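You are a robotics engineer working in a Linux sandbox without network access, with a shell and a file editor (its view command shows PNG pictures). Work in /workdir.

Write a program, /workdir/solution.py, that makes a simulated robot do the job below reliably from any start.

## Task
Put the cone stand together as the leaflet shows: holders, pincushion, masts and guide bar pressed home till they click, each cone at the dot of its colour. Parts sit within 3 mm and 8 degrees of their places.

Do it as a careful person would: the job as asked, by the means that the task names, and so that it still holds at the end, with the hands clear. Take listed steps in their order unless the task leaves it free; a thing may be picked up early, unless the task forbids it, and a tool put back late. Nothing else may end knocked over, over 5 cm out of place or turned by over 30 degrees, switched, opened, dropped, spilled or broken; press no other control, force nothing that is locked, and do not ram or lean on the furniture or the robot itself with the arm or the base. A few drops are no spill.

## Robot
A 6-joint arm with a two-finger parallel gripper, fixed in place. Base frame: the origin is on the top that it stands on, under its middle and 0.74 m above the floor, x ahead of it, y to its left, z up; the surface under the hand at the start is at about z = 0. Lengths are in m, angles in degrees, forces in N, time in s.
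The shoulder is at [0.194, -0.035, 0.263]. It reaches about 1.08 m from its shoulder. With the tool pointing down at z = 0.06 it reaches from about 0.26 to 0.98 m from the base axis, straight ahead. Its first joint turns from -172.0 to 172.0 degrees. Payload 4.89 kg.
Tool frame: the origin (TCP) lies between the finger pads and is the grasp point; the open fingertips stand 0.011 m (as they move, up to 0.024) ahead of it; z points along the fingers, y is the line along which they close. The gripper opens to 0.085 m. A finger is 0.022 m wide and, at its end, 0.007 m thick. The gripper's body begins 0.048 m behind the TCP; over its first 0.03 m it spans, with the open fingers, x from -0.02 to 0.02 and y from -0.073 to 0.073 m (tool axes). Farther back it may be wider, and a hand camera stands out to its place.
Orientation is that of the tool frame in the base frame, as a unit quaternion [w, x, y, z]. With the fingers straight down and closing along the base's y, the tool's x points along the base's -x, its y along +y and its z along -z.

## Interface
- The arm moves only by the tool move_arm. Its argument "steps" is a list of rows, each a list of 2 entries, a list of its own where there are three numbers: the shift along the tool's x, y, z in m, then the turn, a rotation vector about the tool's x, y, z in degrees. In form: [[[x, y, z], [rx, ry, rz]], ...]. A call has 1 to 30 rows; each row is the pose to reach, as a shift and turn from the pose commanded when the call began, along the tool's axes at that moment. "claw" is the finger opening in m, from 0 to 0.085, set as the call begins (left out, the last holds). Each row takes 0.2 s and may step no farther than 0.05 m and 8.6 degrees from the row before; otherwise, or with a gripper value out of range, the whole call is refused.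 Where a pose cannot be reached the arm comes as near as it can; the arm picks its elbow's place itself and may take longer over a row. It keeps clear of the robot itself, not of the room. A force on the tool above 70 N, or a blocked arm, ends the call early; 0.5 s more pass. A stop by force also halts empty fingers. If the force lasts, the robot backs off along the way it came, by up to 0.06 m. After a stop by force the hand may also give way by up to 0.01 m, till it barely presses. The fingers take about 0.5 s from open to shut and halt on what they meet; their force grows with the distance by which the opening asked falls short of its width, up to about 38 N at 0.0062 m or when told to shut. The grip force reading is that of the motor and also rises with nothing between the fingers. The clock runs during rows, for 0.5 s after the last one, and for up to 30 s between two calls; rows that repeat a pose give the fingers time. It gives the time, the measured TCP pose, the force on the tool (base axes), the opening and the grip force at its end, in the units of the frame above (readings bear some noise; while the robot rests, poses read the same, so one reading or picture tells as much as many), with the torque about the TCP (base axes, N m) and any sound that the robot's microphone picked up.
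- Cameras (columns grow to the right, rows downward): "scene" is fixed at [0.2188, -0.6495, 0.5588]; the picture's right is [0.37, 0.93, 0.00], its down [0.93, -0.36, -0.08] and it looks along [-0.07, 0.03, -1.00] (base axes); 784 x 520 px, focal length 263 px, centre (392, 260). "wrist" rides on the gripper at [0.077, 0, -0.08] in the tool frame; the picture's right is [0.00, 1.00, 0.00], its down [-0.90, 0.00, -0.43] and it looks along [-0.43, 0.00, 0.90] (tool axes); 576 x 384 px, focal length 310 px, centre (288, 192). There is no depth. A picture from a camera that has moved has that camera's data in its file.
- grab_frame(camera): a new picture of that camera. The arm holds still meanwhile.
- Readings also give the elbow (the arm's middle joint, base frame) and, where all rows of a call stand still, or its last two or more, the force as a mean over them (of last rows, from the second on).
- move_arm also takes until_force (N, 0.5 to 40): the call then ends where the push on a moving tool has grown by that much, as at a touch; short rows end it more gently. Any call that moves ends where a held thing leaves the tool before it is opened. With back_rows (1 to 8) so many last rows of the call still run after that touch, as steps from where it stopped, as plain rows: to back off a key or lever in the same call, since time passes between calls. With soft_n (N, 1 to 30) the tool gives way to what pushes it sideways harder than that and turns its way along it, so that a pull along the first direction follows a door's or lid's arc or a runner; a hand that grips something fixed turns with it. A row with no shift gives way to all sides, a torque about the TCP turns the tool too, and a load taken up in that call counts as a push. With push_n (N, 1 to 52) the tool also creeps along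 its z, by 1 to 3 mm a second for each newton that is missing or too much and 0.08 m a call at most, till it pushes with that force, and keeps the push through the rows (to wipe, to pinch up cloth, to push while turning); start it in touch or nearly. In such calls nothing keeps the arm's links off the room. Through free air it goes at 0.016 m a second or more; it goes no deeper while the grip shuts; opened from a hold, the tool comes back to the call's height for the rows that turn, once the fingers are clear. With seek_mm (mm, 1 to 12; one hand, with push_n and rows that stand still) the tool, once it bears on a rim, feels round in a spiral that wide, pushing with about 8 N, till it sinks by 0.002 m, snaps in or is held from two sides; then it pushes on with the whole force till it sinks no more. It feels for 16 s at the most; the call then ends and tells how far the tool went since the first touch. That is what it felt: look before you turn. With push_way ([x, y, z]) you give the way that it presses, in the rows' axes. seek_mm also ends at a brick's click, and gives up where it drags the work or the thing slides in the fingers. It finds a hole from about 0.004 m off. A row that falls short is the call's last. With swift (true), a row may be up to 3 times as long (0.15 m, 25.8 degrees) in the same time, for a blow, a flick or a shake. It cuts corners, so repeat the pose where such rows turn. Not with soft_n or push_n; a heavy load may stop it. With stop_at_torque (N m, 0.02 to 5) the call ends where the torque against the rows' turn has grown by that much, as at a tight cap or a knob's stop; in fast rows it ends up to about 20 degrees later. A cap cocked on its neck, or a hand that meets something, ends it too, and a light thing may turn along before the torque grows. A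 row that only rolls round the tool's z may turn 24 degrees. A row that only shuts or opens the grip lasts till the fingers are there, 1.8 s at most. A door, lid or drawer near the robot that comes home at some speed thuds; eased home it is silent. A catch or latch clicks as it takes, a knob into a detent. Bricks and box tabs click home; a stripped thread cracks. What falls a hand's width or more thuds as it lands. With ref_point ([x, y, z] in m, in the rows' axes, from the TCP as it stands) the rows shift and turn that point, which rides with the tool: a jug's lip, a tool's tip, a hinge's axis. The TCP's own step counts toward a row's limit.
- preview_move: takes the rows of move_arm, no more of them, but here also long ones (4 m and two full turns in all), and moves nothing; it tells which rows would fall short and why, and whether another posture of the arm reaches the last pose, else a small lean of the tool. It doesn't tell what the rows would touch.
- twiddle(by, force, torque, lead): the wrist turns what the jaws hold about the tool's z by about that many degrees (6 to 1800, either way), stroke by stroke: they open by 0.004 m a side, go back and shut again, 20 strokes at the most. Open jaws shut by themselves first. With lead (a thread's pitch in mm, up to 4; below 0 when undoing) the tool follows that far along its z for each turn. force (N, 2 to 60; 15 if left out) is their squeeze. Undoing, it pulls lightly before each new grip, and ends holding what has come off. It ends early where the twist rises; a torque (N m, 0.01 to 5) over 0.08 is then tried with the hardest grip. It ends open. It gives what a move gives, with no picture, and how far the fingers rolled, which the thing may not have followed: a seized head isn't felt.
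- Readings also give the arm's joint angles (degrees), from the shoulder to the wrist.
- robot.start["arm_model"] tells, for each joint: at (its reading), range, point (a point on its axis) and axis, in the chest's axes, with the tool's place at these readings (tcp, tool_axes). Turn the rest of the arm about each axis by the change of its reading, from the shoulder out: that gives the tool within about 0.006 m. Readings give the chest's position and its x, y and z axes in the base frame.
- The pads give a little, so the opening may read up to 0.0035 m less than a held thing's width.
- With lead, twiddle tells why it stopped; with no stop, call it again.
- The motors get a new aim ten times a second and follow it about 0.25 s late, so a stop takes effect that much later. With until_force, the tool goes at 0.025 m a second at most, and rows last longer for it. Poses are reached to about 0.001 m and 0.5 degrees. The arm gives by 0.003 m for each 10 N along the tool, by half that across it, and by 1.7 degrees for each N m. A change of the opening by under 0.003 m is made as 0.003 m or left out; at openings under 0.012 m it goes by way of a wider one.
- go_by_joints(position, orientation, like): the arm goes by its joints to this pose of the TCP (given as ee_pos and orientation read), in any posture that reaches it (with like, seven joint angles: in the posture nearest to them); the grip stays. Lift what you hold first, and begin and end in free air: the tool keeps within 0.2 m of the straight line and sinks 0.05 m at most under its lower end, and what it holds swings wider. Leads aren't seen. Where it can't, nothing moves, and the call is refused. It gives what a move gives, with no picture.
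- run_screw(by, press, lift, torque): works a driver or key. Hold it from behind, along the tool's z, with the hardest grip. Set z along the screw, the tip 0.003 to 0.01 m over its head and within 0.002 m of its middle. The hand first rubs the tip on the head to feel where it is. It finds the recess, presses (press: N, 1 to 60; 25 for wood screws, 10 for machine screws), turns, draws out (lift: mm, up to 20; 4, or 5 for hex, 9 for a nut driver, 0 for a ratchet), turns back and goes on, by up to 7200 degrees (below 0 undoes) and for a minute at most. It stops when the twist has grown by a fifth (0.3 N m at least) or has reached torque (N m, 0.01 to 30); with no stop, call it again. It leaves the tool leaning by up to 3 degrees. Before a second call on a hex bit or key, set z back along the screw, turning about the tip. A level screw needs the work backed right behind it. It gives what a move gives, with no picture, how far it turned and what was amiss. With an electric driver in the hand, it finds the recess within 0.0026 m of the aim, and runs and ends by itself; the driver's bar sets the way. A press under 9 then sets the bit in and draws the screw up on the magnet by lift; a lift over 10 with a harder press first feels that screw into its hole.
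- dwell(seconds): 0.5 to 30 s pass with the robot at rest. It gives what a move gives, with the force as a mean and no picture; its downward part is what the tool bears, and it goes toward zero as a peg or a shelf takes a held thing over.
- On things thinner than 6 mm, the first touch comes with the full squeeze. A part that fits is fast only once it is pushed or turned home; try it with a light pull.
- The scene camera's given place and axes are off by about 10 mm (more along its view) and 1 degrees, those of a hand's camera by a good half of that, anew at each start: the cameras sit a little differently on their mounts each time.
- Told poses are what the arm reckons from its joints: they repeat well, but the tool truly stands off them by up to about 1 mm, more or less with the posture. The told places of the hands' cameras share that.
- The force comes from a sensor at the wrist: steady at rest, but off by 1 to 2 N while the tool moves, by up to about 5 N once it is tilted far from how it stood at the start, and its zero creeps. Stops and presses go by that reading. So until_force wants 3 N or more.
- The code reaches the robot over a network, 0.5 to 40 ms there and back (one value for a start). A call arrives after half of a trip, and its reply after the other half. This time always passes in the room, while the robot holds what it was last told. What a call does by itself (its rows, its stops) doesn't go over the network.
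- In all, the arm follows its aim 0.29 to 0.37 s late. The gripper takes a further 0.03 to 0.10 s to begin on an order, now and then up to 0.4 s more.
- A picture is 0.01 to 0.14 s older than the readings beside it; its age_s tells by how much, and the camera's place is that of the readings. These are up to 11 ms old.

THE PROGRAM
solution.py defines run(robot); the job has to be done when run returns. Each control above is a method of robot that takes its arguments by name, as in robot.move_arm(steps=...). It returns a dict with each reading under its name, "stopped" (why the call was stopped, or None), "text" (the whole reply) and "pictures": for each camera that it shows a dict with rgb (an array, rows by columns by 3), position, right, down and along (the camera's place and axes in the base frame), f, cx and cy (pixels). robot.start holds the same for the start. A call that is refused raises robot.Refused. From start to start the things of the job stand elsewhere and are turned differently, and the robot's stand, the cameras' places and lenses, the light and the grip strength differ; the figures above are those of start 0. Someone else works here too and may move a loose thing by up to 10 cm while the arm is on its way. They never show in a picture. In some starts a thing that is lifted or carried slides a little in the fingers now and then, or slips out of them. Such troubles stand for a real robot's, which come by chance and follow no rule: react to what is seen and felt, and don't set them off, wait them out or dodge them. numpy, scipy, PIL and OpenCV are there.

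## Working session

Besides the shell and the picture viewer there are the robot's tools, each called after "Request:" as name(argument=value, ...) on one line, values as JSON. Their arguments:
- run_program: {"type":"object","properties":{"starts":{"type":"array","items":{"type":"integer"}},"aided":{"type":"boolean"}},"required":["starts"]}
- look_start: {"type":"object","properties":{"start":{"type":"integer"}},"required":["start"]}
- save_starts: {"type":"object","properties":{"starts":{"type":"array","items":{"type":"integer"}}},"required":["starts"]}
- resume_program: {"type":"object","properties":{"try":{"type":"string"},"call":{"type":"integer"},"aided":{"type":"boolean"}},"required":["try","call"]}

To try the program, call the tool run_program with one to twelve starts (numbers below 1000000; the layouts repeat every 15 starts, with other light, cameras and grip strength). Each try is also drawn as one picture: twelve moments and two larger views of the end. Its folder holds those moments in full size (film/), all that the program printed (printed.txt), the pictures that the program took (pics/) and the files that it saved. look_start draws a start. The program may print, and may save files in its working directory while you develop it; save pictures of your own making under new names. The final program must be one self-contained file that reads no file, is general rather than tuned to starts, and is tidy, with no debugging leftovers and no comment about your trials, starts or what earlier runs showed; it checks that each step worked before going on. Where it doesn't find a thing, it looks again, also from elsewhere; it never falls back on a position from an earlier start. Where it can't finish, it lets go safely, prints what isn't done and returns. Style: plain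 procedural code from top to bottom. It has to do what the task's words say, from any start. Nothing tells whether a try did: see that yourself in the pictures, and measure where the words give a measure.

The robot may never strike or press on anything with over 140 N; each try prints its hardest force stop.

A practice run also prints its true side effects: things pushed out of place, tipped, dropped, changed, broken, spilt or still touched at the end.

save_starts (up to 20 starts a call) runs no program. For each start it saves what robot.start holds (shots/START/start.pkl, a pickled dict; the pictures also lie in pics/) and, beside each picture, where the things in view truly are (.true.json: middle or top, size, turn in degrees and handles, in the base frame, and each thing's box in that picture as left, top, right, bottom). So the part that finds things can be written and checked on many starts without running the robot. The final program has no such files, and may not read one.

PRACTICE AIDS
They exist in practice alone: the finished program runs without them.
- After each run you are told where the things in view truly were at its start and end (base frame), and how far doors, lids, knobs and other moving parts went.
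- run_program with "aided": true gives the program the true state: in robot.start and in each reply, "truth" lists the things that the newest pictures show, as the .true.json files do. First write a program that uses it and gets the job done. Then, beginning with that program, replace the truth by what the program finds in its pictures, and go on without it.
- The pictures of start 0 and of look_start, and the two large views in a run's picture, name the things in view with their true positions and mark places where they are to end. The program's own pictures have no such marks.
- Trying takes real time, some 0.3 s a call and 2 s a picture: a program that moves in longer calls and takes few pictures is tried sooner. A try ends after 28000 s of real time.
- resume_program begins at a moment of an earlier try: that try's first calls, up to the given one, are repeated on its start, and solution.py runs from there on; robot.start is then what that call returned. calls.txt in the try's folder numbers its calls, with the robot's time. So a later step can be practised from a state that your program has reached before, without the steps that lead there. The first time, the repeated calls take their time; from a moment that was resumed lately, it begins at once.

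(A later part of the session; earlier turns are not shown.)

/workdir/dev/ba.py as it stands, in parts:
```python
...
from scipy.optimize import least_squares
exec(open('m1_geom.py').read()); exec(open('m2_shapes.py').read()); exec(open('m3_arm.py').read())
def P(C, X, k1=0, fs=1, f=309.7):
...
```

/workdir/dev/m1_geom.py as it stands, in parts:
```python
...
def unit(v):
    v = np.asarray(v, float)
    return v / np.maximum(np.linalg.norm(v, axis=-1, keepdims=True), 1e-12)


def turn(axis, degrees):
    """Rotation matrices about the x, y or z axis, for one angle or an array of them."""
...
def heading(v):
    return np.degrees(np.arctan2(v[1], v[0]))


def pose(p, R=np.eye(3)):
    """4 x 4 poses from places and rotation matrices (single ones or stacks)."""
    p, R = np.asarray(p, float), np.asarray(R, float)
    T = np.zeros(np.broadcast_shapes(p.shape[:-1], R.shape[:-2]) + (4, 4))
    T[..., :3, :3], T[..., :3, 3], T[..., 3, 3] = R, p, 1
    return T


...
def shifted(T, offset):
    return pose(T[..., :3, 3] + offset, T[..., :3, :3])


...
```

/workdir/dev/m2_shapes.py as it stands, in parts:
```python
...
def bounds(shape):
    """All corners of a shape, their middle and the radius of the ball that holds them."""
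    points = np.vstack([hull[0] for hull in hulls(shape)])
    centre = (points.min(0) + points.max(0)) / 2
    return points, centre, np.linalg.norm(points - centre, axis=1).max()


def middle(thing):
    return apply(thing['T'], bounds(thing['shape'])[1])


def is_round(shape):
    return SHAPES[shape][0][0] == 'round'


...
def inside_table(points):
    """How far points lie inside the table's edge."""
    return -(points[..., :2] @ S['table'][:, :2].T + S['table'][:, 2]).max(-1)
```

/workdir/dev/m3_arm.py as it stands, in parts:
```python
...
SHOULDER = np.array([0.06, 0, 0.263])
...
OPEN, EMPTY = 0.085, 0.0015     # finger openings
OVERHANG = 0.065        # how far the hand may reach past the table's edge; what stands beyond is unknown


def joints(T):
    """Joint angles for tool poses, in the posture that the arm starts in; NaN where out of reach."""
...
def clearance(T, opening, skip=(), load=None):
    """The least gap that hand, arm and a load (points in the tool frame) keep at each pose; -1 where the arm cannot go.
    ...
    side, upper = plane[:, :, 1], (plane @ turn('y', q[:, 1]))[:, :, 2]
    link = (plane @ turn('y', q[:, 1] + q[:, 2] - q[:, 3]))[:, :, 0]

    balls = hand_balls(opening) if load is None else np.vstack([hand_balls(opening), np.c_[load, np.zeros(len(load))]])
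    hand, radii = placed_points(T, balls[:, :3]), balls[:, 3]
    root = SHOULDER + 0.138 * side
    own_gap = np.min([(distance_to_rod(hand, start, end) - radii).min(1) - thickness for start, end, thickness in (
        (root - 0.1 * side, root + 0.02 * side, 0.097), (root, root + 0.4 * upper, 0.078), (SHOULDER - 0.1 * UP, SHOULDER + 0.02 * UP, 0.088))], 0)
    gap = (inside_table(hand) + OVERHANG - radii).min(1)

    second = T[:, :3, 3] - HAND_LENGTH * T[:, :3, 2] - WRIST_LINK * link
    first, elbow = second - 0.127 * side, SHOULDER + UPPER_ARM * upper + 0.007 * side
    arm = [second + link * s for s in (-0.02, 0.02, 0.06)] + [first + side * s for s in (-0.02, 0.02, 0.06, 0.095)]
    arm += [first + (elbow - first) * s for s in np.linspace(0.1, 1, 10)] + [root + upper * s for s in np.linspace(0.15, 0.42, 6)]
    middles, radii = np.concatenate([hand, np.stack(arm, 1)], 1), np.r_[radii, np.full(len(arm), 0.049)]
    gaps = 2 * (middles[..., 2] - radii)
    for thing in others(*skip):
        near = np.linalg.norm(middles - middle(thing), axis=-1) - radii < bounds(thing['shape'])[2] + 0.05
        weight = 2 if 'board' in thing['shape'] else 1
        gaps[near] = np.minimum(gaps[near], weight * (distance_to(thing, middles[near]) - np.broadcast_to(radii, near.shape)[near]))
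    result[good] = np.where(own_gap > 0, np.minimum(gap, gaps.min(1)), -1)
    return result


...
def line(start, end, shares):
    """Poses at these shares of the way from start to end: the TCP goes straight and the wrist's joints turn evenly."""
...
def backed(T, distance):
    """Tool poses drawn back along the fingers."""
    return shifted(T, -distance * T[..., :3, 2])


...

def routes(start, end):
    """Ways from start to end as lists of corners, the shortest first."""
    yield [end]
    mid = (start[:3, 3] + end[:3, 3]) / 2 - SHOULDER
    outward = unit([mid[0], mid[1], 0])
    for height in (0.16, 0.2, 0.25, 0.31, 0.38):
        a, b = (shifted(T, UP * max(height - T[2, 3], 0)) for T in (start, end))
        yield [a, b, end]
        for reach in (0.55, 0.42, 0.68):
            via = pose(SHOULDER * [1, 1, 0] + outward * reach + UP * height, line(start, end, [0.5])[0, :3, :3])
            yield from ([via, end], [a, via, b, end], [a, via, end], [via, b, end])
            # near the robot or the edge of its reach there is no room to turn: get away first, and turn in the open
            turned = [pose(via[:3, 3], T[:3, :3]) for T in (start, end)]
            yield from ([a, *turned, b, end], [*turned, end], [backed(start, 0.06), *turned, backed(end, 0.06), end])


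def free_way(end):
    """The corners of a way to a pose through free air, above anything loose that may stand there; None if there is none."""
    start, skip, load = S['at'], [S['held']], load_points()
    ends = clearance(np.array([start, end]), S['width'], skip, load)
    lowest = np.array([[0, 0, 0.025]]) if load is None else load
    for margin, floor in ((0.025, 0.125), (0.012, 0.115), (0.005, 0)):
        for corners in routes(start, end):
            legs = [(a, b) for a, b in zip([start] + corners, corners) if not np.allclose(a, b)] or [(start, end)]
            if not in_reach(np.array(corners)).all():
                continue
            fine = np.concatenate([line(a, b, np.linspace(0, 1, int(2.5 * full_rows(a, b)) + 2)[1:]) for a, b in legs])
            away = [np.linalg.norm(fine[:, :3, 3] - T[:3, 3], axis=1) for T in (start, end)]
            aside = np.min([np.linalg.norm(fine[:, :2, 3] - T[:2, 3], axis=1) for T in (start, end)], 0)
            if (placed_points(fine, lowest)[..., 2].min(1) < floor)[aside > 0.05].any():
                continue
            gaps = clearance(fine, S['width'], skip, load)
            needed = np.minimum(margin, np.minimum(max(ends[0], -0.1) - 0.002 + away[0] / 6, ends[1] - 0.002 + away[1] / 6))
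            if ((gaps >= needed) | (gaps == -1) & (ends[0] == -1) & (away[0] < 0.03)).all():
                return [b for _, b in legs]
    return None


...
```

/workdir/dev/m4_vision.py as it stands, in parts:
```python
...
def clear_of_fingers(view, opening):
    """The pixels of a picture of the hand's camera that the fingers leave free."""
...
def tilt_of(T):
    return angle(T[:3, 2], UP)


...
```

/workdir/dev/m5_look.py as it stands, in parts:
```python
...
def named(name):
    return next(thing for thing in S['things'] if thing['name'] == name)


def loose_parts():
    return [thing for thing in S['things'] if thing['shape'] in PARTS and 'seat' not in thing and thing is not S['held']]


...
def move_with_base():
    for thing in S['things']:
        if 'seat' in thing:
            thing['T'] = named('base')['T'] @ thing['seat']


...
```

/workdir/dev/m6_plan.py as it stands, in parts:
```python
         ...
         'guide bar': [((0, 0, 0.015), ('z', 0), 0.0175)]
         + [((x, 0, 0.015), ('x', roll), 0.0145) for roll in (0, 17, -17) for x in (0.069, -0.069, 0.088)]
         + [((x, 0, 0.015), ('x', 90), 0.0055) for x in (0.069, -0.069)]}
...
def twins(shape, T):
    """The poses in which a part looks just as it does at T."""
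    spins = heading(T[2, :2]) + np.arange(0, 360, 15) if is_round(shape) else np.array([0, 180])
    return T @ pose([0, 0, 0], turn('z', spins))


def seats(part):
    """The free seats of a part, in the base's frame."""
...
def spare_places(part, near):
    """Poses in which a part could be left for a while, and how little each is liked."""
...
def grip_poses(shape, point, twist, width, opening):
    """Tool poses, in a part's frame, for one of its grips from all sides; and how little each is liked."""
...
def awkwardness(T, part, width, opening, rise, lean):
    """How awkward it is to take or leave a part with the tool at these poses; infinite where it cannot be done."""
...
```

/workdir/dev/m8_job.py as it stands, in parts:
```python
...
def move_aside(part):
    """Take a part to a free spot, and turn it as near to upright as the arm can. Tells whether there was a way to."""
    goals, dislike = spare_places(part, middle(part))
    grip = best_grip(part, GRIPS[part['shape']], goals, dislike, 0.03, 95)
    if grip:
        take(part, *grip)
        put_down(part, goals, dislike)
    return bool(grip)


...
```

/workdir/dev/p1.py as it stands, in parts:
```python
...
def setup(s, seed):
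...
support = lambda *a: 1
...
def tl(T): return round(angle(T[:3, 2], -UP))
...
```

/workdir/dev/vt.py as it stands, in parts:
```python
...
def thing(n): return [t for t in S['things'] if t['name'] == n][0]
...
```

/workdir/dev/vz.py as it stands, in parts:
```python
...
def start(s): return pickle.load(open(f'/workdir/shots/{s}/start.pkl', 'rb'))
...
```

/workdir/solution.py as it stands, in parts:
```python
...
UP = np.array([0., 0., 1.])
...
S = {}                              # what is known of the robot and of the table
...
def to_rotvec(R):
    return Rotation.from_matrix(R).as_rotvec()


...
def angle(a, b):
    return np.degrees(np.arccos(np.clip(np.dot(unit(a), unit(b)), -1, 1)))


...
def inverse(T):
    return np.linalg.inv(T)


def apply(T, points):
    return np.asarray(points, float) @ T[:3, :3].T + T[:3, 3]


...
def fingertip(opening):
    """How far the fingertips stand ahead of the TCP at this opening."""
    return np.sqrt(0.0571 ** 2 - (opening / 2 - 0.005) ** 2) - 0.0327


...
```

View /workdir/tmp/a.png

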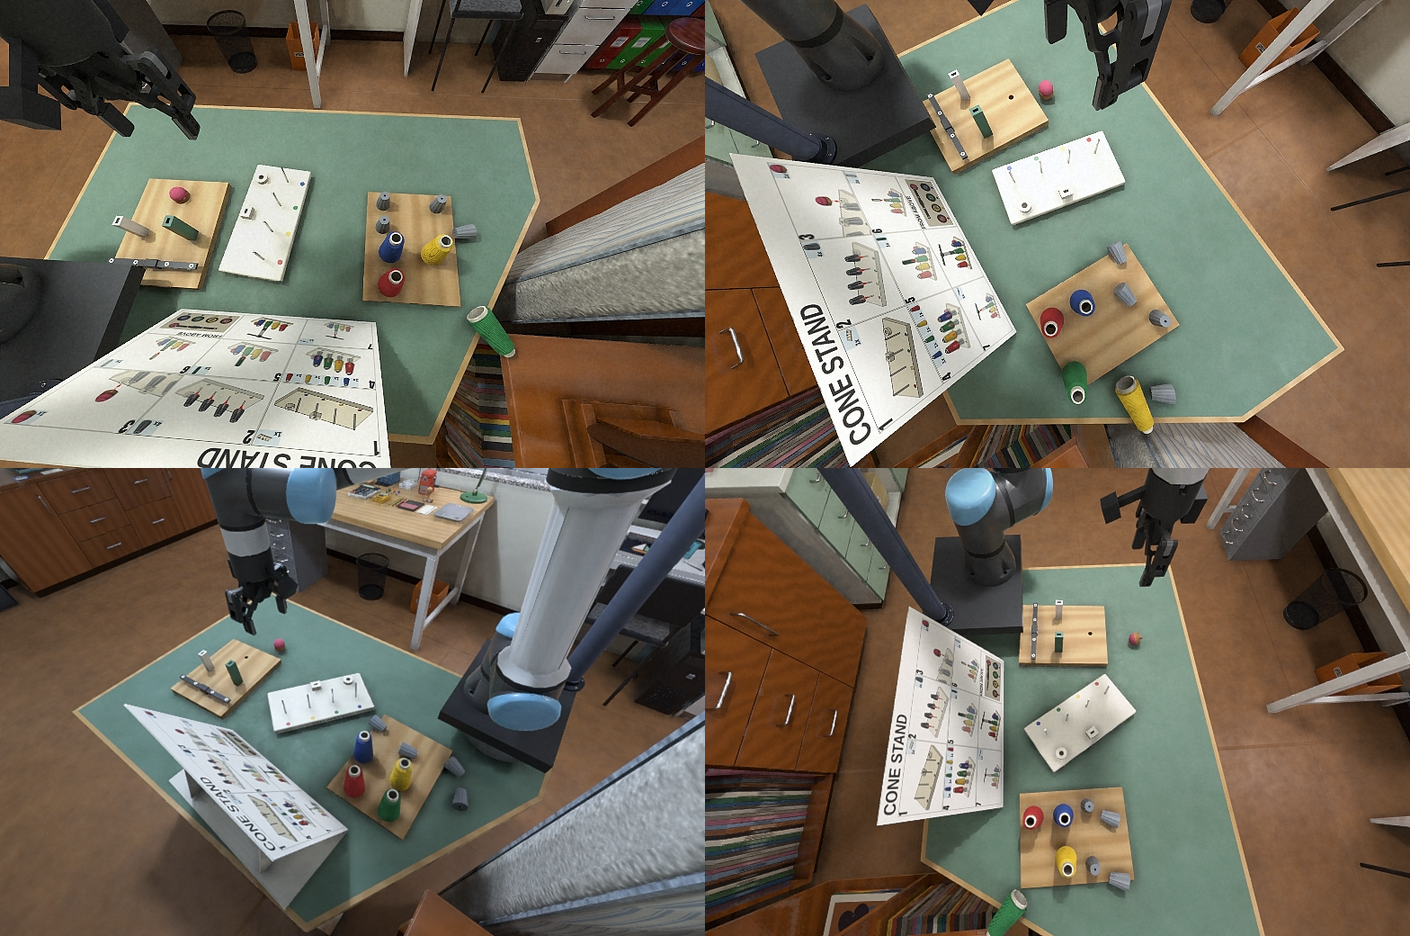

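```bash
cd /workdir/dev && python3 - <<'EOF'
p='m3_arm.py'; s=open(p).read()
s=s.replace("""OVERHANG = 0.065        # how far the hand may reach past the table's edge; what stands beyond is unknown
""","""OVERHANG = 0.065                # how far the hand freely reaches past the table's edge; what stands beyond is unknown
""")
s=s.replace("""    gap = (inside_table(hand) + OVERHANG - radii).min(1)
""","""    gap = (inside_table(hand) + OVERHANG - radii).min(1)
    gap = np.maximum(gap, 0.01 + 0.12 * gap)        # where nothing else will do, it goes a little farther
""")
a=s.index("def routes"); b=s.index("def free_way")
s=s[:a]+'''def routes(start, end):
    """Ways from start to end as lists of corners, the shortest first."""
    yield [end]
    mid = (start[:3, 3] + end[:3, 3]) / 2 - SHOULDER
    outward = unit(mid * [1, 1, 0])
    # close to the robot's stand, the way begins or ends with a step away from it
    steps = [[T] + [shifted(T, 0.06 * turn('z', a)[:, 0]) for a in (0, -90, 90) if np.linalg.norm(T[:2, 3]) < 0.35] for T in (start, end)]
    for first, last in itertools.product(*steps):
        for height in (0.16, 0.2, 0.25, 0.31, 0.38):
            a, b = (shifted(T, UP * max(height - T[2, 3], 0)) for T in (first, last))
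            ways = [[a, b]]
            for reach in (0.55, 0.42, 0.68):
                via = pose(SHOULDER * [1, 1, 0] + outward * reach + UP * height, line(start, end, [0.5])[0, :3, :3])
                # near the robot or the edge of its reach there is no room to turn: get away first, and turn in the open
                turned = [pose(via[:3, 3], T[:3, :3]) for T in (start, end)]
                ways += [[via], [a, via, b], [a, via], [via, b], [a, *turned, b], turned, [backed(first, 0.06), *turned, backed(last, 0.06)]]
            yield from ([first, *way, last, end] for way in ways)


'''+s[b:]
open(p,'w').write(s)
p='m6_plan.py'; s=open(p).read()
s=s.replace("for roll in (0, 17, -17) for x in (0.069, -0.069, 0.088)]","for roll in (0, 25, -25) for x in (0.069, 0.088)]")
open(p,'w').write(s)
p='m8_job.py'; s=open(p).read()
s=s.replace("goals, dislike, 0.03, 95)","goals, dislike, 0.03, 95 if part['shape'] == 'guide bar' else 72)")
open(p,'w').write(s)
EOF
(timeout 560 python3 p1.py 0 1 2 3 4 5 6 7 > /tmp/a.txt 2>&1 & timeout 560 python3 p1.py 8 9 10 11 12 13 14 > /tmp/b.txt 2>&1; wait); cat /tmp/a.txt /tmp/b.txt | grep -v -E 'mast .*gap [0-9][0-9].* gap [0-9][0-9]' | uniq -c | cut -c5- | sed 's/  */ /g'
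```

```text
 1 start 0
 1 holder t 98 pick 2 roll 0 gap 18.2 at [-5. 0. 23.] op 8 -> 2 gap 13.9 tilt 98
 1 holder t 98 pick 38 roll 0 gap 12.4 at [-2. 0. 21.] op 8 -> 60 gap 17.2 tilt 0
 1 holder t 99 pick 39 roll 0 gap 13.0 at [-2. 0. 21.] op 8 -> 60 gap 17.2 tilt 0
 1 green cone t 96 pick 6 roll 0 gap 8.9 at [-10. 0. 42.] op 8 -> 6 gap 21.7 tilt 96
 1 green cone t 96 pick 36 roll 0 gap 12.1 at [-9. 0. 53.] op 8 -> 60 gap 16.2 tilt 0
 7 Trying again: there is no way to grip the guide bar.
 1 left ['guide bar'] calls 183 rows 1588 32 s
 1 start 1
 1 holder t110 pick 28 roll 28 gap 5.9 at [-2. 0. 23.] op 8 -> 12 gap 17.0 tilt 98
 1 holder t 98 pick 38 roll 0 gap 12.4 at [-2. 0. 21.] op 8 -> 60 gap 17.2 tilt 0
 1 holder t 98 pick 41 roll 14 gap 4.0 at [-2. 0. 21.] op 8 -> 60 gap 17.2 tilt 0
 1 holder t 99 pick 19 roll 0 gap 12.4 at [-5. 0. 21.] op 8 -> 18 gap 8.1 tilt 98
 1 holder t 98 pick 38 roll 0 gap 12.4 at [-2. 0. 21.] op 8 -> 60 gap 17.2 tilt 0
 1 holder t 99 pick 39 roll 0 gap 6.9 at [-5. 0. 19.] op 8 -> 60 gap 13.7 tilt 0
 1 left [] calls 208 rows 1869 22 s
 1 start 2
 1 holder t 99 pick 39 roll 0 gap 11.7 at [-2. 0. 21.] op 8 -> 60 gap 17.2 tilt 0
 1 holder t 99 pick 39 roll 0 gap 13.0 at [-2. 0. 21.] op 8 -> 60 gap 17.2 tilt 0
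 1 guide bar t 0 pick 10 roll 0 gap 16.3 at [68. 0. 10.] op 8 -> 10 gap 11.6 tilt 0
 1 left [] calls 175 rows 1468 14 s
 1 start 3
 1 holder t 99 pick 1 roll 0 gap 13.6 at [-5. 0. 23.] op 8 -> 2 gap 13.9 tilt 98
 1 holder t 98 pick 48 roll 0 gap 10.1 at [-2. 0. 21.] op 8 -> 50 gap 3.9 tilt 0
 1 yellow cone t 96 pick 36 roll 0 gap 13.0 at [-9. 0. 53.] op 8 -> 60 gap 65.5 tilt 0
 1 guide bar t 0 pick 10 roll 0 gap 12.6 at [68. 0. 10.] op 8 -> 10 gap 11.6 tilt 0
 1 left [] calls 184 rows 1626 23 s
 1 start 4
 1 holder t 99 pick 1 roll 0 gap 18.6 at [-5. 0. 23.] op 8 -> 2 gap 13.9 tilt 98
 1 holder t 98 pick 38 roll 0 gap 12.4 at [-2. 0. 21.] op 8 -> 60 gap 17.2 tilt 0
 1 holder t 99 pick 1 roll 0 gap 18.6 at [-5. 0. 23.] op 8 -> 2 gap 13.9 tilt 98
 1 holder t 98 pick 48 roll 0 gap 10.1 at [-2. 0. 21.] op 8 -> 50 gap -0.8 tilt 0
 1 guide bar t 0 pick 10 roll 0 gap 16.3 at [68. 0. 10.] op 8 -> 10 gap 11.6 tilt 0
 1 left [] calls 194 rows 1703 24 s
 1 start 5
 1 holder t 99 pick 1 roll 0 gap 18.6 at [-5. 0. 23.] op 8 -> 2 gap 13.9 tilt 98
 1 holder t 98 pick 48 roll 0 gap 10.1 at [-2. 0. 21.] op 8 -> 50 gap 4.1 tilt 0
 1 holder t 99 pick 1 roll 0 gap 17.5 at [-5. 0. 23.] op 8 -> 2 gap 13.9 tilt 98
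 1 holder t 98 pick 38 roll 0 gap 12.4 at [-2. 0. 21.] op 8 -> 60 gap 17.2 tilt 0
 1 green cone t 96 pick 16 roll 14 gap 13.6 at [-5. 0. 58.] op 8 -> 6 gap 26.8 tilt 96
 1 green cone t 96 pick 36 roll 0 gap 12.1 at [-9. 0. 53.] op 8 -> 60 gap 16.2 tilt 0
 1 guide bar t 0 pick 10 roll 0 gap 16.3 at [68. 0. 10.] op 8 -> 10 gap 11.6 tilt 0
 1 left [] calls 213 rows 1869 31 s
 1 start 6
 1 holder t 99 pick 9 roll 0 gap 15.7 at [-5. 0. 22.] op 8 -> 8 gap 11.6 tilt 98
 1 holder t 98 pick 38 roll 0 gap 12.4 at [-2. 0. 21.] op 8 -> 60 gap 17.2 tilt 0
 1 holder t 99 pick 1 roll 0 gap 18.6 at [-5. 0. 23.] op 8 -> 2 gap 13.9 tilt 98
 1 holder t 98 pick 48 roll 0 gap 10.1 at [-2. 0. 21.] op 8 -> 50 gap 3.9 tilt 0
 1 pincushion t117 pick 17 roll 0 gap 13.1 at [-10. 0. 14.] op 8 -> 63 gap 7.8 tilt 37
 1 pincushion t 37 pick 37 roll 0 gap 25.6 at [ 0. 0. 10.] op 8 -> 0 gap 16.6 tilt 0
 1 green cone t 96 pick 14 roll 0 gap 13.6 at [-9. 0. 45.] op 8 -> 14 gap 19.0 tilt 96
 1 green cone t 96 pick 36 roll 0 gap 12.1 at [-9. 0. 53.] op 8 -> 60 gap 16.1 tilt 0
 1 guide bar t 0 pick 10 roll 0 gap 16.3 at [68. 0. 10.] op 8 -> 10 gap 11.6 tilt 0
 1 left [] calls 227 rows 2008 37 s
 1 start 7
 1 holder t 99 pick 1 roll 0 gap 18.6 at [-5. 0. 23.] op 8 -> 2 gap 13.9 tilt 98
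 1 holder t 98 pick 48 roll 0 gap 10.1 at [-2. 0. 21.] op 8 -> 50 gap 4.2 tilt 0
 1 holder t 99 pick 1 roll 0 gap 18.6 at [-5. 0. 23.] op 8 -> 2 gap 13.9 tilt 98
 1 holder t 98 pick 48 roll 0 gap 10.1 at [-2. 0. 21.] op 8 -> 50 gap 4.2 tilt 0
 1 holder t 84 pick 28 roll 14 gap 13.7 at [-2. 0. 21.] op 8 -> 60 gap 17.2 tilt 0
 1 pincushion t 37 pick 22 roll 17 gap 10.4 at [-1. 0. 10.] op 8 -> 20 gap 9.5 tilt 0
 1 guide bar t 0 pick 50 roll 0 gap 11.1 at [-2. 0. 14.] op 8 -> 50 gap 9.3 tilt 0
 1 left [] calls 197 rows 1698 21 s
 1 start 8
 1 holder t 98 pick 8 roll 0 gap 14.9 at [-5. 0. 22.] op 8 -> 8 gap 11.6 tilt 98
 1 holder t 98 pick 38 roll 0 gap 12.4 at [-2. 0. 21.] op 8 -> 60 gap 17.2 tilt 0
 1 holder t 98 pick 38 roll 0 gap 13.3 at [-2. 0. 21.] op 8 -> 60 gap 17.2 tilt 0
 1 holder t 99 pick 1 roll 0 gap 10.5 at [-5. 0. 23.] op 8 -> 2 gap 13.9 tilt 98
 1 holder t 98 pick 48 roll 0 gap 10.1 at [-2. 0. 21.] op 8 -> 50 gap 3.6 tilt 0
 1 holder t 99 pick 15 roll 14 gap 11.0 at [-2. 0. 22.] op 8 -> 2 gap 20.9 tilt 98
 1 holder t 98 pick 38 roll 0 gap 12.4 at [-2. 0. 21.] op 8 -> 60 gap 17.2 tilt 0
 1 guide bar t 0 pick 10 roll 0 gap 16.3 at [68. 0. 10.] op 8 -> 10 gap 11.6 tilt 0
 1 left [] calls 226 rows 2006 30 s
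 1 start 9
 1 holder t 99 pick 1 roll 0 gap 18.6 at [-5. 0. 23.] op 8 -> 2 gap 13.9 tilt 98
 1 holder t 98 pick 48 roll 0 gap 10.1 at [-2. 0. 21.] op 8 -> 50 gap 4.5 tilt 0
 7 Trying again: there is no way to grip the guide bar.
 1 left ['guide bar'] calls 151 rows 1333 13 s
 1 start 10
 1 holder t 83 pick 27 roll 14 gap 14.1 at [-2. 0. 21.] op 8 -> 60 gap 17.2 tilt 0
 1 green cone t100 pick 33 roll 14 gap 8.1 at [-2. 0. 57.] op 8 -> 70 gap 55.6 tilt 0
 1 left [] calls 173 rows 1503 13 s
 1 start 11
 1 holder t 0 pick 30 roll 0 gap 11.8 at [-5. 0. 13.] op 8 -> 30 gap 11.6 tilt 0
 1 holder t 0 pick 10 roll 0 gap 12.4 at [-1. 0. 17.] op 8 -> 10 gap 16.2 tilt 0
 1 holder t 99 pick 9 roll 0 gap 15.7 at [-5. 0. 22.] op 8 -> 8 gap 11.6 tilt 98
 1 holder t 98 pick 38 roll 0 gap 12.4 at [-2. 0. 21.] op 8 -> 60 gap 17.2 tilt 0
 1 holder t 99 pick 25 roll 14 gap 6.9 at [-2. 0. 23.] op 8 -> 22 gap 13.3 tilt 97
 1 holder t 97 pick 38 roll 0 gap 12.4 at [-2. 0. 21.] op 8 -> 60 gap 17.2 tilt 0
 1 left [] calls 191 rows 1699 17 s
 1 start 12
 1 holder t 99 pick 39 roll 0 gap 13.0 at [-2. 0. 21.] op 8 -> 60 gap 17.2 tilt 0
 1 holder t 99 pick 1 roll 0 gap 18.6 at [-5. 0. 23.] op 8 -> 2 gap 13.9 tilt 98
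 1 holder t 98 pick 38 roll 0 gap 12.4 at [-2. 0. 21.] op 8 -> 60 gap 17.2 tilt 0
 1 holder t 99 pick 39 roll 0 gap 13.0 at [-2. 0. 21.] op 8 -> 60 gap 17.2 tilt 0
 1 guide bar t 0 pick 20 roll 0 gap 13.1 at [67. 0. 10.] op 8 -> 20 gap 12.6 tilt 0
 1 left [] calls 204 rows 1739 23 s
 1 start 13
 1 holder t 98 pick 2 roll 0 gap 18.2 at [-5. 0. 23.] op 8 -> 2 gap 13.9 tilt 98
 1 holder t 98 pick 38 roll 0 gap 12.4 at [-2. 0. 21.] op 8 -> 60 gap 17.2 tilt 0
 1 yellow cone t 96 pick 14 roll 0 gap 14.8 at [-9. 0. 45.] op 8 -> 14 gap 19.0 tilt 96
 1 holder t 99 pick 21 roll 0 gap 18.4 at [-2. 0. 23.] op 8 -> 22 gap 13.3 tilt 97
 1 holder t 97 pick 38 roll 0 gap 12.4 at [-2. 0. 21.] op 8 -> 60 gap 17.2 tilt 0
 1 holder t 99 pick 49 roll 0 gap 4.2 at [-2. 0. 21.] op 8 -> 50 gap 19.5 tilt 0
 1 yellow cone t 96 pick 36 roll 0 gap 12.1 at [-9. 0. 53.] op 8 -> 60 gap 15.6 tilt 0
 1 guide bar t 0 pick 10 roll 0 gap 16.3 at [68. 0. 10.] op 8 -> 10 gap 11.6 tilt 0
 1 left [] calls 229 rows 2057 31 s
 1 start 14
 1 holder t 99 pick 1 roll 0 gap 18.6 at [-5. 0. 23.] op 8 -> 2 gap 13.9 tilt 98
 1 holder t 98 pick 48 roll 0 gap 10.1 at [-2. 0. 21.] op 8 -> 50 gap 3.8 tilt 0
 1 holder t 99 pick 11 roll 0 gap 15.0 at [-5. 0. 24.] op 8 -> 12 gap 10.2 tilt 98
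 1 holder t 98 pick 48 roll 0 gap 10.1 at [-2. 0. 21.] op 8 -> 50 gap 3.8 tilt 0
 1 holder t 99 pick 1 roll 0 gap 18.6 at [-5. 0. 23.] op 8 -> 2 gap 13.9 tilt 98
 1 holder t 98 pick 48 roll 0 gap 10.1 at [-2. 0. 21.] op 8 -> 50 gap 3.8 tilt 0
 1 pincushion t156 pick 16 roll 0 gap 14.0 at [-6. 0. 20.] op 8 -> 20 gap 9.8 tilt 119
 1 pincushion t119 pick 40 roll 0 gap 16.6 at [-5. 0. 11.] op 8 -> 43 gap 14.9 tilt 37
 1 pincushion t 37 pick 37 roll 0 gap 25.6 at [ 0. 0. 10.] op 8 -> 0 gap 16.6 tilt 0
 1 green cone t 96 pick 30 roll 14 gap 16.1 at [-2. 0. 41.] op 8 -> 70 gap 29.5 tilt 0
 1 blue cone t 96 pick 4 roll 0 gap 20.3 at [-10. 0. 60.] op 8 -> 4 gap 18.6 tilt 96
 1 blue cone t 96 pick 36 roll 0 gap 12.1 at [-9. 0. 53.] op 8 -> 60 gap 45.5 tilt 0
 1 guide bar t 0 pick 10 roll 0 gap 16.1 at [68. 0. 10.] op 8 -> 10 gap 11.6 tilt 0
 1 left [] calls 268 rows 2327 56 s
```

```bash
cd /workdir/dev && python3 - <<'EOF'
p='m3_arm.py'; s=open(p).read()
s=s.replace("""    Gaps to the table and the boards count double, since their heights are well known.\"\"\"""","""    The fingers' gaps to the table and the boards count double, since those are well known.\"\"\"""")
s=s.replace("""    gaps = 2 * (middles[..., 2] - radii)
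""","""    double = np.broadcast_to(1 + (radii < 0.012), middles.shape[:2])
    gaps = double * (middles[..., 2] - radii)
""").replace("weight = 2 if 'board' in thing['shape'] else 1","weight = double[near] if 'board' in thing['shape'] else 1")
open(p,'w').write(s)
EOF
cat > p2.py <<'EOF'
exec(open('p1.py').read().split("if __name__")[0])
for s in [int(a) for a in sys.argv[1:]]:
    setup(s, s); bar = named('guide bar')
    for t in loose_parts():
        if t is not bar: t['seat'] = seats(t)[0]; move_with_base()
    goals, dis = spare_places(bar, middle(bar)); goals = goals[dis < 1]
    print(s, bar['T'][:3, 3], heading(bar['T'][:3, 0]))
    for point, axis, width in [((x, 0, 0.015), ('x', r), 0.0145) for x in (0.069, 0.088) for r in (25, -25, 30, -30, 35, -35)]:
        G, c = grip_poses('guide bar', point, axis, width, width + 0.009)
        T = twins('guide bar', bar['T'])[:, None] @ G
        a = awkwardness(T, bar, width, width + 0.009, 0.016, 80).min(0); b = awkwardness(goals[:, None] @ G, bar, width, width + 0.01, 0.03, 95).min(0)
        T = T.reshape(-1, 4, 4)
        g = clearance(T, width + 0.009, [bar]); gb = clearance(backed(T, 0.07), width + 0.009, [bar]); gl = clearance(shifted(T, 0.016 * UP), width, [bar]); m = np.min([g, gb, gl], 0)
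        print(point[0], axis[1], 'pick', np.isfinite(a).sum(), 'place', np.isfinite(b).sum(), 'both', np.isfinite(a + b).sum(), (a + b).min().round(1), [(tl(T[k]), round(g[k] * 1000), round(gb[k] * 1000), round(gl[k] * 1000), round(joints(T[k])[2]), round(T[k][1, 3], 2)) for k in np.argsort(-m)[:3]])
EOF
python3 p2.py 0 9 | sed 's/np.float64//g'; cat sc2.py | head -30
```

```text
0 [ 0.194 -0.122  0.019] 73.0
0.069 25 pick 0 place 36 both 0 inf [(46, 0, 8, 22, 155, (-0.04)), (46, 0, 8, 22, 155, (-0.04)), (54, -2, 3, 8, 153, (-0.04))]
0.069 -25 pick 0 place 27 both 0 inf [(25, -1, 30, 4, 154, (-0.19)), (25, -1, 30, 4, 154, (-0.19)), (25, -3, 28, 1, 154, (-0.19))]
0.069 30 pick 4 place 36 both 4 2.8 [(30, 9, 58, 45, 155, (-0.06)), (30, 9, 58, 45, 155, (-0.06)), (31, 6, 58, 42, 155, (-0.06))]
0.069 -30 pick 0 place 28 both 0 inf [(30, 4, 35, 7, 150, (-0.19)), (30, 4, 35, 7, 150, (-0.19)), (30, 2, 34, 6, 151, (-0.19))]
0.069 35 pick 2 place 34 both 2 4.0 [(35, 7, 58, 43, 151, (-0.06)), (35, 7, 58, 43, 151, (-0.06)), (36, 4, 58, 40, 152, (-0.06))]
0.069 -35 pick 2 place 28 both 2 4.0 [(35, 7, 41, 9, 147, (-0.19)), (35, 7, 41, 9, 147, (-0.19)), (36, 4, 36, 8, 143, (-0.2))]
0.088 25 pick 0 place 24 both 0 inf [(38, 3, 20, 38, 155, (-0.03)), (38, 3, 20, 38, 155, (-0.03)), (46, 0, 6, 10, 153, (-0.03))]
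0.088 -25 pick 0 place 15 both 0 inf [(46, -1, 4, -2, 133, (-0.22)), (38, -4, 27, -1, 138, (-0.22)), (38, -4, -1, -1, 138, (-0.22))]
0.088 30 pick 4 place 24 both 4 2.1 [(30, 9, 58, 45, 155, (-0.04)), (30, 9, 58, 45, 155, (-0.04)), (31, 6, 58, 42, 155, (-0.04))]
0.088 -30 pick 0 place 16 both 0 inf [(41, -1, 32, 0, 136, (-0.22)), (30, -2, 31, 2, 149, (-0.21)), (30, -2, 31, 2, 149, (-0.21))]
0.088 35 pick 2 place 24 both 2 3.2 [(35, 7, 58, 43, 151, (-0.04)), (35, 7, 58, 43, 151, (-0.04)), (36, 4, 58, 40, 151, (-0.04))]
0.088 -35 pick 0 place 19 both 0 inf [(35, 2, 37, 3, 146, (-0.21)), (35, 2, 37, 3, 146, (-0.21)), (35, 1, 35, 2, 146, (-0.21))]
9 [ 0.194 -0.131  0.019] 75.0
0.069 25 pick 0 place 36 both 0 inf [(46, 0, 9, 26, 157, (-0.05)), (46, 0, 9, 26, 157, (-0.05)), (54, -2, 3, 9, 155, (-0.05))]
0.069 -25 pick 0 place 36 both 0 inf [(25, 1, 32, 6, 153, (-0.2)), (25, 1, 32, 6, 153, (-0.2)), (25, -1, 31, 4, 153, (-0.2))]
0.069 30 pick 4 place 36 both 4 2.8 [(30, 9, 58, 45, 155, (-0.07)), (30, 9, 58, 45, 155, (-0.07)), (31, 6, 58, 42, 156, (-0.06))]
0.069 -30 pick 2 place 36 both 2 3.7 [(30, 6, 38, 10, 150, (-0.2)), (30, 6, 38, 10, 150, (-0.2)), (30, 3, 36, 8, 150, (-0.2))]
0.069 35 pick 2 place 34 both 2 4.0 [(35, 7, 58, 43, 151, (-0.07)), (35, 7, 58, 43, 151, (-0.07)), (36, 4, 58, 40, 152, (-0.06))]
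0.069 -35 pick 2 place 34 both 2 4.0 [(35, 7, 44, 11, 146, (-0.2)), (35, 7, 44, 11, 146, (-0.2)), (36, 4, 41, 10, 142, (-0.2))]
0.088 25 pick 0 place 30 both 0 inf [(38, 3, 22, 38, 157, (-0.04)), (38, 3, 22, 38, 157, (-0.04)), (46, 0, 6, 11, 155, (-0.03))]
0.088 -25 pick 0 place 21 both 0 inf [(38, 3, 11, 5, 136, (-0.23)), (38, 3, 29, 5, 136, (-0.23)), (32, 2, 26, 5, 141, (-0.23))]
0.088 30 pick 4 place 30 both 4 2.1 [(30, 9, 58, 45, 155, (-0.05)), (30, 9, 58, 45, 155, (-0.05)), (31, 6, 58, 42, 155, (-0.05))]
0.088 -30 pick 0 place 21 both 0 inf [(36, 3, 18, 7, 139, (-0.23)), (36, 3, 39, 7, 139, (-0.23)), (31, 3, 37, 7, 143, (-0.22))]
0.088 35 pick 2 place 30 both 2 3.1 [(35, 7, 58, 43, 151, (-0.05)), (35, 7, 58, 43, 151, (-0.05)), (36, 4, 58, 40, 152, (-0.05))]
0.088 -35 pick 2 place 24 both 2 3.2 [(35, 7, 44, 8, 145, (-0.22)), (35, 7, 44, 8, 145, (-0.22)), (36, 4, 43, 8, 141, (-0.22))]
from sc import *
def seg(P, a, b):
    d = b - a; t = np.clip(((P - a[:, None]) * d[:, None]).sum(-1) / (d * d).sum(-1)[:, None], 0, 1)
    return np.linalg.norm(P - a[:, None] - t[..., None] * d[:, None], axis=-1)
def feats(T):
    q = joints(T); balls = hand_balls(OPEN)
    M = balls[:, :3] @ T[:, :3, :3].transpose(0, 2, 1) + T[:, None, :3, 3]; r = balls[:, 3]
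    plane = turn('z', q[:, 0]); side = plane[:, :, 1]; up = (plane @ turn('y', q[:, 1]))[:, :, 2]
    a = SHOULDER + 0.138 * side
    d1 = (seg(M, SHOULDER + 0.038 * side, SHOULDER + 0.158 * side) - r).min(1) - 0.06
    d2 = (seg(M, a, a + 0.4 * up) - r).min(1) - 0.05
    d3 = (seg(M, SHOULDER + 0 * side - UP * 0.1, SHOULDER + 0 * side + UP * 0.02) - r).min(1) - 0.06
    fake = dict(shape='p', T=np.eye(4)); SHAPES['p'] = SHAPES['robot stand'][:1]
    d4 = (distance_to(fake, M) - r).min(1)
    return q, np.c_[d1, d2, d3, d4]
q, D = feats(bound); b = np.array(['body' in w for w in why]) & (q[:, 2] < 158)
qg, Dg = feats(good)
np.set_printoptions(suppress=True, linewidth=200)
o = np.argsort(D[b].min(1))
print(np.round(D[b].min(1)[o] * 1000).astype(int)); print(D[b].argmin(1)[o])
for k in o[-14:]: print(np.round(q[b][k]), np.round(D[b][k] * 1000), np.round(bound[b][k][:3, 3], 3))
o = np.argsort(Dg.min(1)); print(np.round(Dg.min(1)[o] * 1000).astype(int)[:50]); print(Dg.argmin(1)[o][:50])
```

```bash
cd /workdir/dev && sed -i 's/for roll in (0, 25, -25)/for roll in (0, 30, -30)/' m6_plan.py && cat > dbg.py <<'EOF'


# ======================= DEBUG WRAPPER (practice only)
import pickle, time as _time, sys as _sys
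np.set_printoptions(suppress=True, linewidth=220, precision=4)
_log = open('log.txt', 'w', buffering=1); _st = open('states.pkl', 'wb'); _D = dict(call=0, truth=[], t=0, depth=0)
def L(*a): print('%4d %5.0f ' % (_D['call'], _D['t']) + '  ' * _D['depth'], *a, file=_log)
def _tname(t): return {'holder': 'cone holder', 'cone': t.get('colour', '') + ' overlock', 'base': 'stand base'}.get(t['shape'], t['shape'])
def _cmp(t, T=None):
    T = t['T'] if T is None else T
    if T is None: return 'T=None'
    m = apply(T, bounds(t['shape'])[1]); s = 'at %s tilt %.0f' % (np.round(m, 3), tilt_of(T))
    c = [u for u in _D['truth'] if _tname(t) in u['name']]
    if not c: return s
    u = min(c, key=lambda u: np.linalg.norm(m - u['centre']))
    s += ' err %s tilt %.1f/%d' % (np.round((m - u['centre']) * 1000, 1), tilt_of(T), u['tilt'])
    if not is_round(t['shape']): s += ' yaw %.1f' % ((heading(T[:3, 0]) - u['yaw'] + 90) % 180 - 90)
    return s
class _Spy:
    def __init__(s, r): s.r = r; s.start = r.start; s.Refused = r.Refused
    def __getattr__(s, name):
        def call(**k):
            r = getattr(s.r, name)(**k); _D['call'] += 1; _D['t'] = r.get('time_s', _D['t'])
            if name == 'grab_frame':
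                _D['truth'] = r.get('truth') or []
                pickle.dump(dict(call=_D['call'], mount=S['mount'], told=S['told mount'], width=S['width'], mat=S.get('mat'), table=(S.get('table'), S.get('table box')), things=S['things'], held=S['held'], truth=_D['truth'], cal=S['calibrated'],
                                 where=[f.f_code.co_name for f in _frames()], pic={k: v for k, v in r['pictures']['wrist'].items() if k != 'rgb'}), _st); _st.flush()
            else:
                o = {a: (np.round(b, 3).tolist() if a == 'push_way' else round(b, 4)) for a, b in k.items() if a != 'steps'}
                extra = [l[:150] for l in r['text'].split('\n') if l.startswith(('heard', 'out of', 'the tool went', 'stopped'))]
                if o or extra: L('.', o, np.round(r['ee_pos'], 4), 'F', np.round(r['wrist_force'], 1), 'w', r['grip_width'], *[e.replace('the force on the tool changed by as much as was asked', 'touch').split('; the commanded')[0] for e in extra])
            return r
        return call
def _frames():
    f = _sys._getframe()
    while f:
        if not f.f_code.co_name.startswith(('_', 'call', 'wrapped', '<')): yield f
        f = f.f_back
def _wrap(name, pre=None, post=None):
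    f = globals()[name]
    def wrapped(*a, **k):
        if pre: L(name, pre(*a))
        _D['depth'] += 1
        try: r = f(*a, **k)
        except Trouble as e:
            if not hasattr(e, 'told'): e.told = 1; L('TROUBLE in', name, e)
            raise
        finally: _D['depth'] -= 1
        if post: L(name, '->', post(r, *a))
        return r
    globals()[name] = wrapped
_nm = lambda p, *a: p['name']
_tl = lambda T: round(angle(T[:3, 2], -UP))
_wrap('advance', lambda p: '==== %s (failures %d)' % (p['name'], p['failures']))
_wrap('study', None, lambda r, p: p['name'] + ' ' + _cmp(p))
_wrap('survey', lambda *a: str(a))
_wrap('measure_base', None, lambda r, v: _cmp(named('base')) + ' marks %.2f' % support(named('base'), r, ['marks']) + ' mount %s' % ((S['mount'] - S['told mount'])[:3, 3] * 1000))
_wrap('learn_table', None, lambda r, v: str(S['dots']) + ''.join('\n            %-12s %s' % (t['name'], _cmp(t).split(' err')[0]) for t in S['things'][1:]))
_wrap('take', lambda p, T, G, w, o: '%s tool tilt %d at %s open %.3f gap %.1f q %s' % (p['name'], _tl(T @ G), np.round(apply(G, UP * fingertip(w)) * 1000), o, 1000 * clearance(T @ G, o, [p])[0], np.round(joints(T @ G))))
_wrap('put_in', _nm, lambda r, p: 'done')
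_wrap('put_down', _nm, lambda r, p, *a: _cmp(p).split(' err')[0])
_wrap('press', _nm)
_wrap('line_up', None, lambda r, p: 'home %s tilt %d' % (r[1][:3, 3], _tl(r[1])))
_wrap('in_place', None, lambda r, p, v: '%s %s support %.2f' % (p['name'], r, support(p, v)) + ' ' + _cmp(p))
_wrap('base_stayed', None, lambda r, v: '%s %s' % (r, _cmp(named('base'))) + ' xy %s' % (named('base')['T'][:2, 3] * 1000))
_wrap('free_hand', lambda: '')
_check_grip = check_grip
def check_grip(view):
    p = S['held']; g = p['grip']; _check_grip(view); d = p['grip'] @ inverse(g); c = bounds(p['shape'])[1]
    v = dict(view, clear=clear_of_fingers(view, S['width']), maps={})
    L('check_grip shift', np.round((apply(p['grip'], c) - apply(g, c)) * 1000, 1), 'turn', np.round(np.degrees(to_rotvec(d[:3, :3])), 1), 'support %.2f' % support(dict(p, T=view['tool'] @ p['grip']), [v]), _cmp(p, view['tool'] @ p['grip']))
_run = run
def run(robot):
    t0 = _time.process_time()
    _run(_Spy(robot))
    print('calls', _D['call'], 'robot time', _D['t'], 'cpu %.0f' % (_time.process_time() - t0))
EOF
cat > build.sh <<'EOF'
#!/bin/bash
cd /workdir/dev
cat m[1-8]_*.py > /workdir/final.py
if [ "$1" = final ]; then cp /workdir/final.py /workdir/solution.py; else cat /workdir/final.py dbg.py $1 > /workdir/solution.py; fi
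python3 -m py_compile /workdir/solution.py && wc -l /workdir/solution.py
EOF
chmod +x build.sh; ./build.sh; python3 p1.py 0 9 | tail -12; sed -n 1,12p ../runs/010_start0/calls.txt | cut -c1-200
```

```text
1488 /workdir/solution.py
   green cone  t 96 pick 36 roll  0 gap 12.1 at [-9.  0. 53.] op 8 -> 60 gap 8.1 tilt 0
   lower mast  t  0 pick 10 roll  0 gap 58.3 at [-2.  0. 55.] op 8 -> 10 gap 25.5 tilt 0
   upper mast  t  0 pick 20 roll  0 gap 58.3 at [-3.  0. 41.] op 8 -> 20 gap 37.7 tilt 0
   guide bar   t  0 pick 30 roll 29 gap  6.8 at [88.  1. 13.] op 8 -> 30 gap 26.8 tilt 0
   left [] calls 209 rows 1823 39 s
start 9
   holder      t 99 pick  1 roll  0 gap 18.6 at [-5.  0. 23.] op 8 ->  2 gap 13.9 tilt 98
   holder      t 98 pick 38 roll  0 gap 10.2 at [-2.  0. 21.] op 8 -> 60 gap 17.2 tilt 0
   lower mast  t  0 pick 10 roll  0 gap 58.3 at [-2.  0. 55.] op 8 -> 10 gap 25.5 tilt 0
   upper mast  t  0 pick 20 roll  0 gap 58.3 at [-3.  0. 41.] op 8 -> 20 gap 37.7 tilt 0
   guide bar   t  0 pick 30 roll 29 gap  6.8 at [88.  1. 13.] op 8 -> 30 gap 26.8 tilt 0
   left [] calls 177 rows 1603 15 s
1 2.4 s move_arm
2 7.1 s move_arm
3 8.5 s move_arm
4 13.0 s move_arm
5 13.0 s grab_frame
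6 15.8 s move_arm
7 16.8 s dwell
8 17.9 s move_arm
9 19.3 s move_arm
10 20.8 s move_arm
11 22.2 s move_arm
12 23.7 s move_arm
```

Request:
run_program(starts=[2], aided=true)

```text
start 2: the program ran to its end; ended at 1451 s after 669 calls; force stops 0; side effects: none; picture: runs/012_start2/film.png
truly, at the start (base frame, m): cone stand base middle [0.312, -0.48, 0.042], turned -40.0 degrees; red overlock cone middle [0.16, -0.717, 0.058], turned 180.0 degrees; yellow overlock cone middle [0.235, -0.813, 0.058], turned 180.0 degrees; green overlock cone middle [0.16, -0.813, 0.058], turned 180.0 degrees; blue overlock cone middle [0.233, -0.693, 0.058], turned -93.0 degrees; cone holder middle [0.357, -0.819, 0.024], turned 54.0 degrees; cone holder middle [0.354, -0.75, 0.024], turned 134.0 degrees; cone holder middle [0.298, -0.831, 0.031], turned 180.0 degrees; cone holder middle [0.298, -0.699, 0.031], turned 180.0 degrees; green lower mast middle [0.23, -0.257, 0.055], turned 175.0 degrees; white upper mast middle [0.24, -0.138, 0.048], turned 175.0 degrees; thread guide bar middle [0.16, -0.191, 0.024], turned 85.0 degrees; pink pincushion middle [0.436, -0.211, 0.021], turned -105.0 degrees; cone stand leaflet middle [-0.015, -0.48, 0.133], turned 90.0 degrees; cone board middle [0.26, -0.765, 0.005], turned 90.0 degrees
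truly, at the end (base frame, m): cone stand base middle [0.328, -0.491, 0.042], turned -46.0 degrees; red overlock cone middle [0.24, -0.43, 0.071], turned 178.0 degrees; yellow overlock cone middle [0.288, -0.481, 0.071], turned -176.0 degrees; green overlock cone middle [0.335, -0.531, 0.071], turned -178.0 degrees; blue overlock cone middle [0.382, -0.581, 0.071], turned -93.0 degrees; cone holder middle [0.335, -0.531, 0.044], turned 33.0 degrees; cone holder middle [0.288, -0.481, 0.044], turned 170.0 degrees; cone holder middle [0.383, -0.581, 0.045], turned 175.0 degrees; green lower mast middle [0.362, -0.458, 0.074], turned 133.0 degrees; white upper mast middle [0.362, -0.458, 0.152], turned 134.0 degrees; thread guide bar middle [0.377, -0.541, 0.031], turned 125.0 degrees; pink pincushion middle [0.428, -0.533, 0.044], turned -134.0 degrees; cone stand leaflet middle [-0.015, -0.48, 0.133], turned 90.0 degrees
Trying again: the holder slipped out of the fingers.
Trying again: the holder slipped out of the fingers.
Trying again: the guide bar has been moved.
Trying again: the guide bar cannot be found.
Trying again: the guide bar cannot be found.
Trying again: the guide bar cannot be found.
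Trying again: there is no way to grip the guide bar.
Trying again: there is no way to grip the guide bar.
Trying again: there is no way to grip the guide bar.
Not done: guide bar.
calls 669 robot time 1450.7 cpu 201
```

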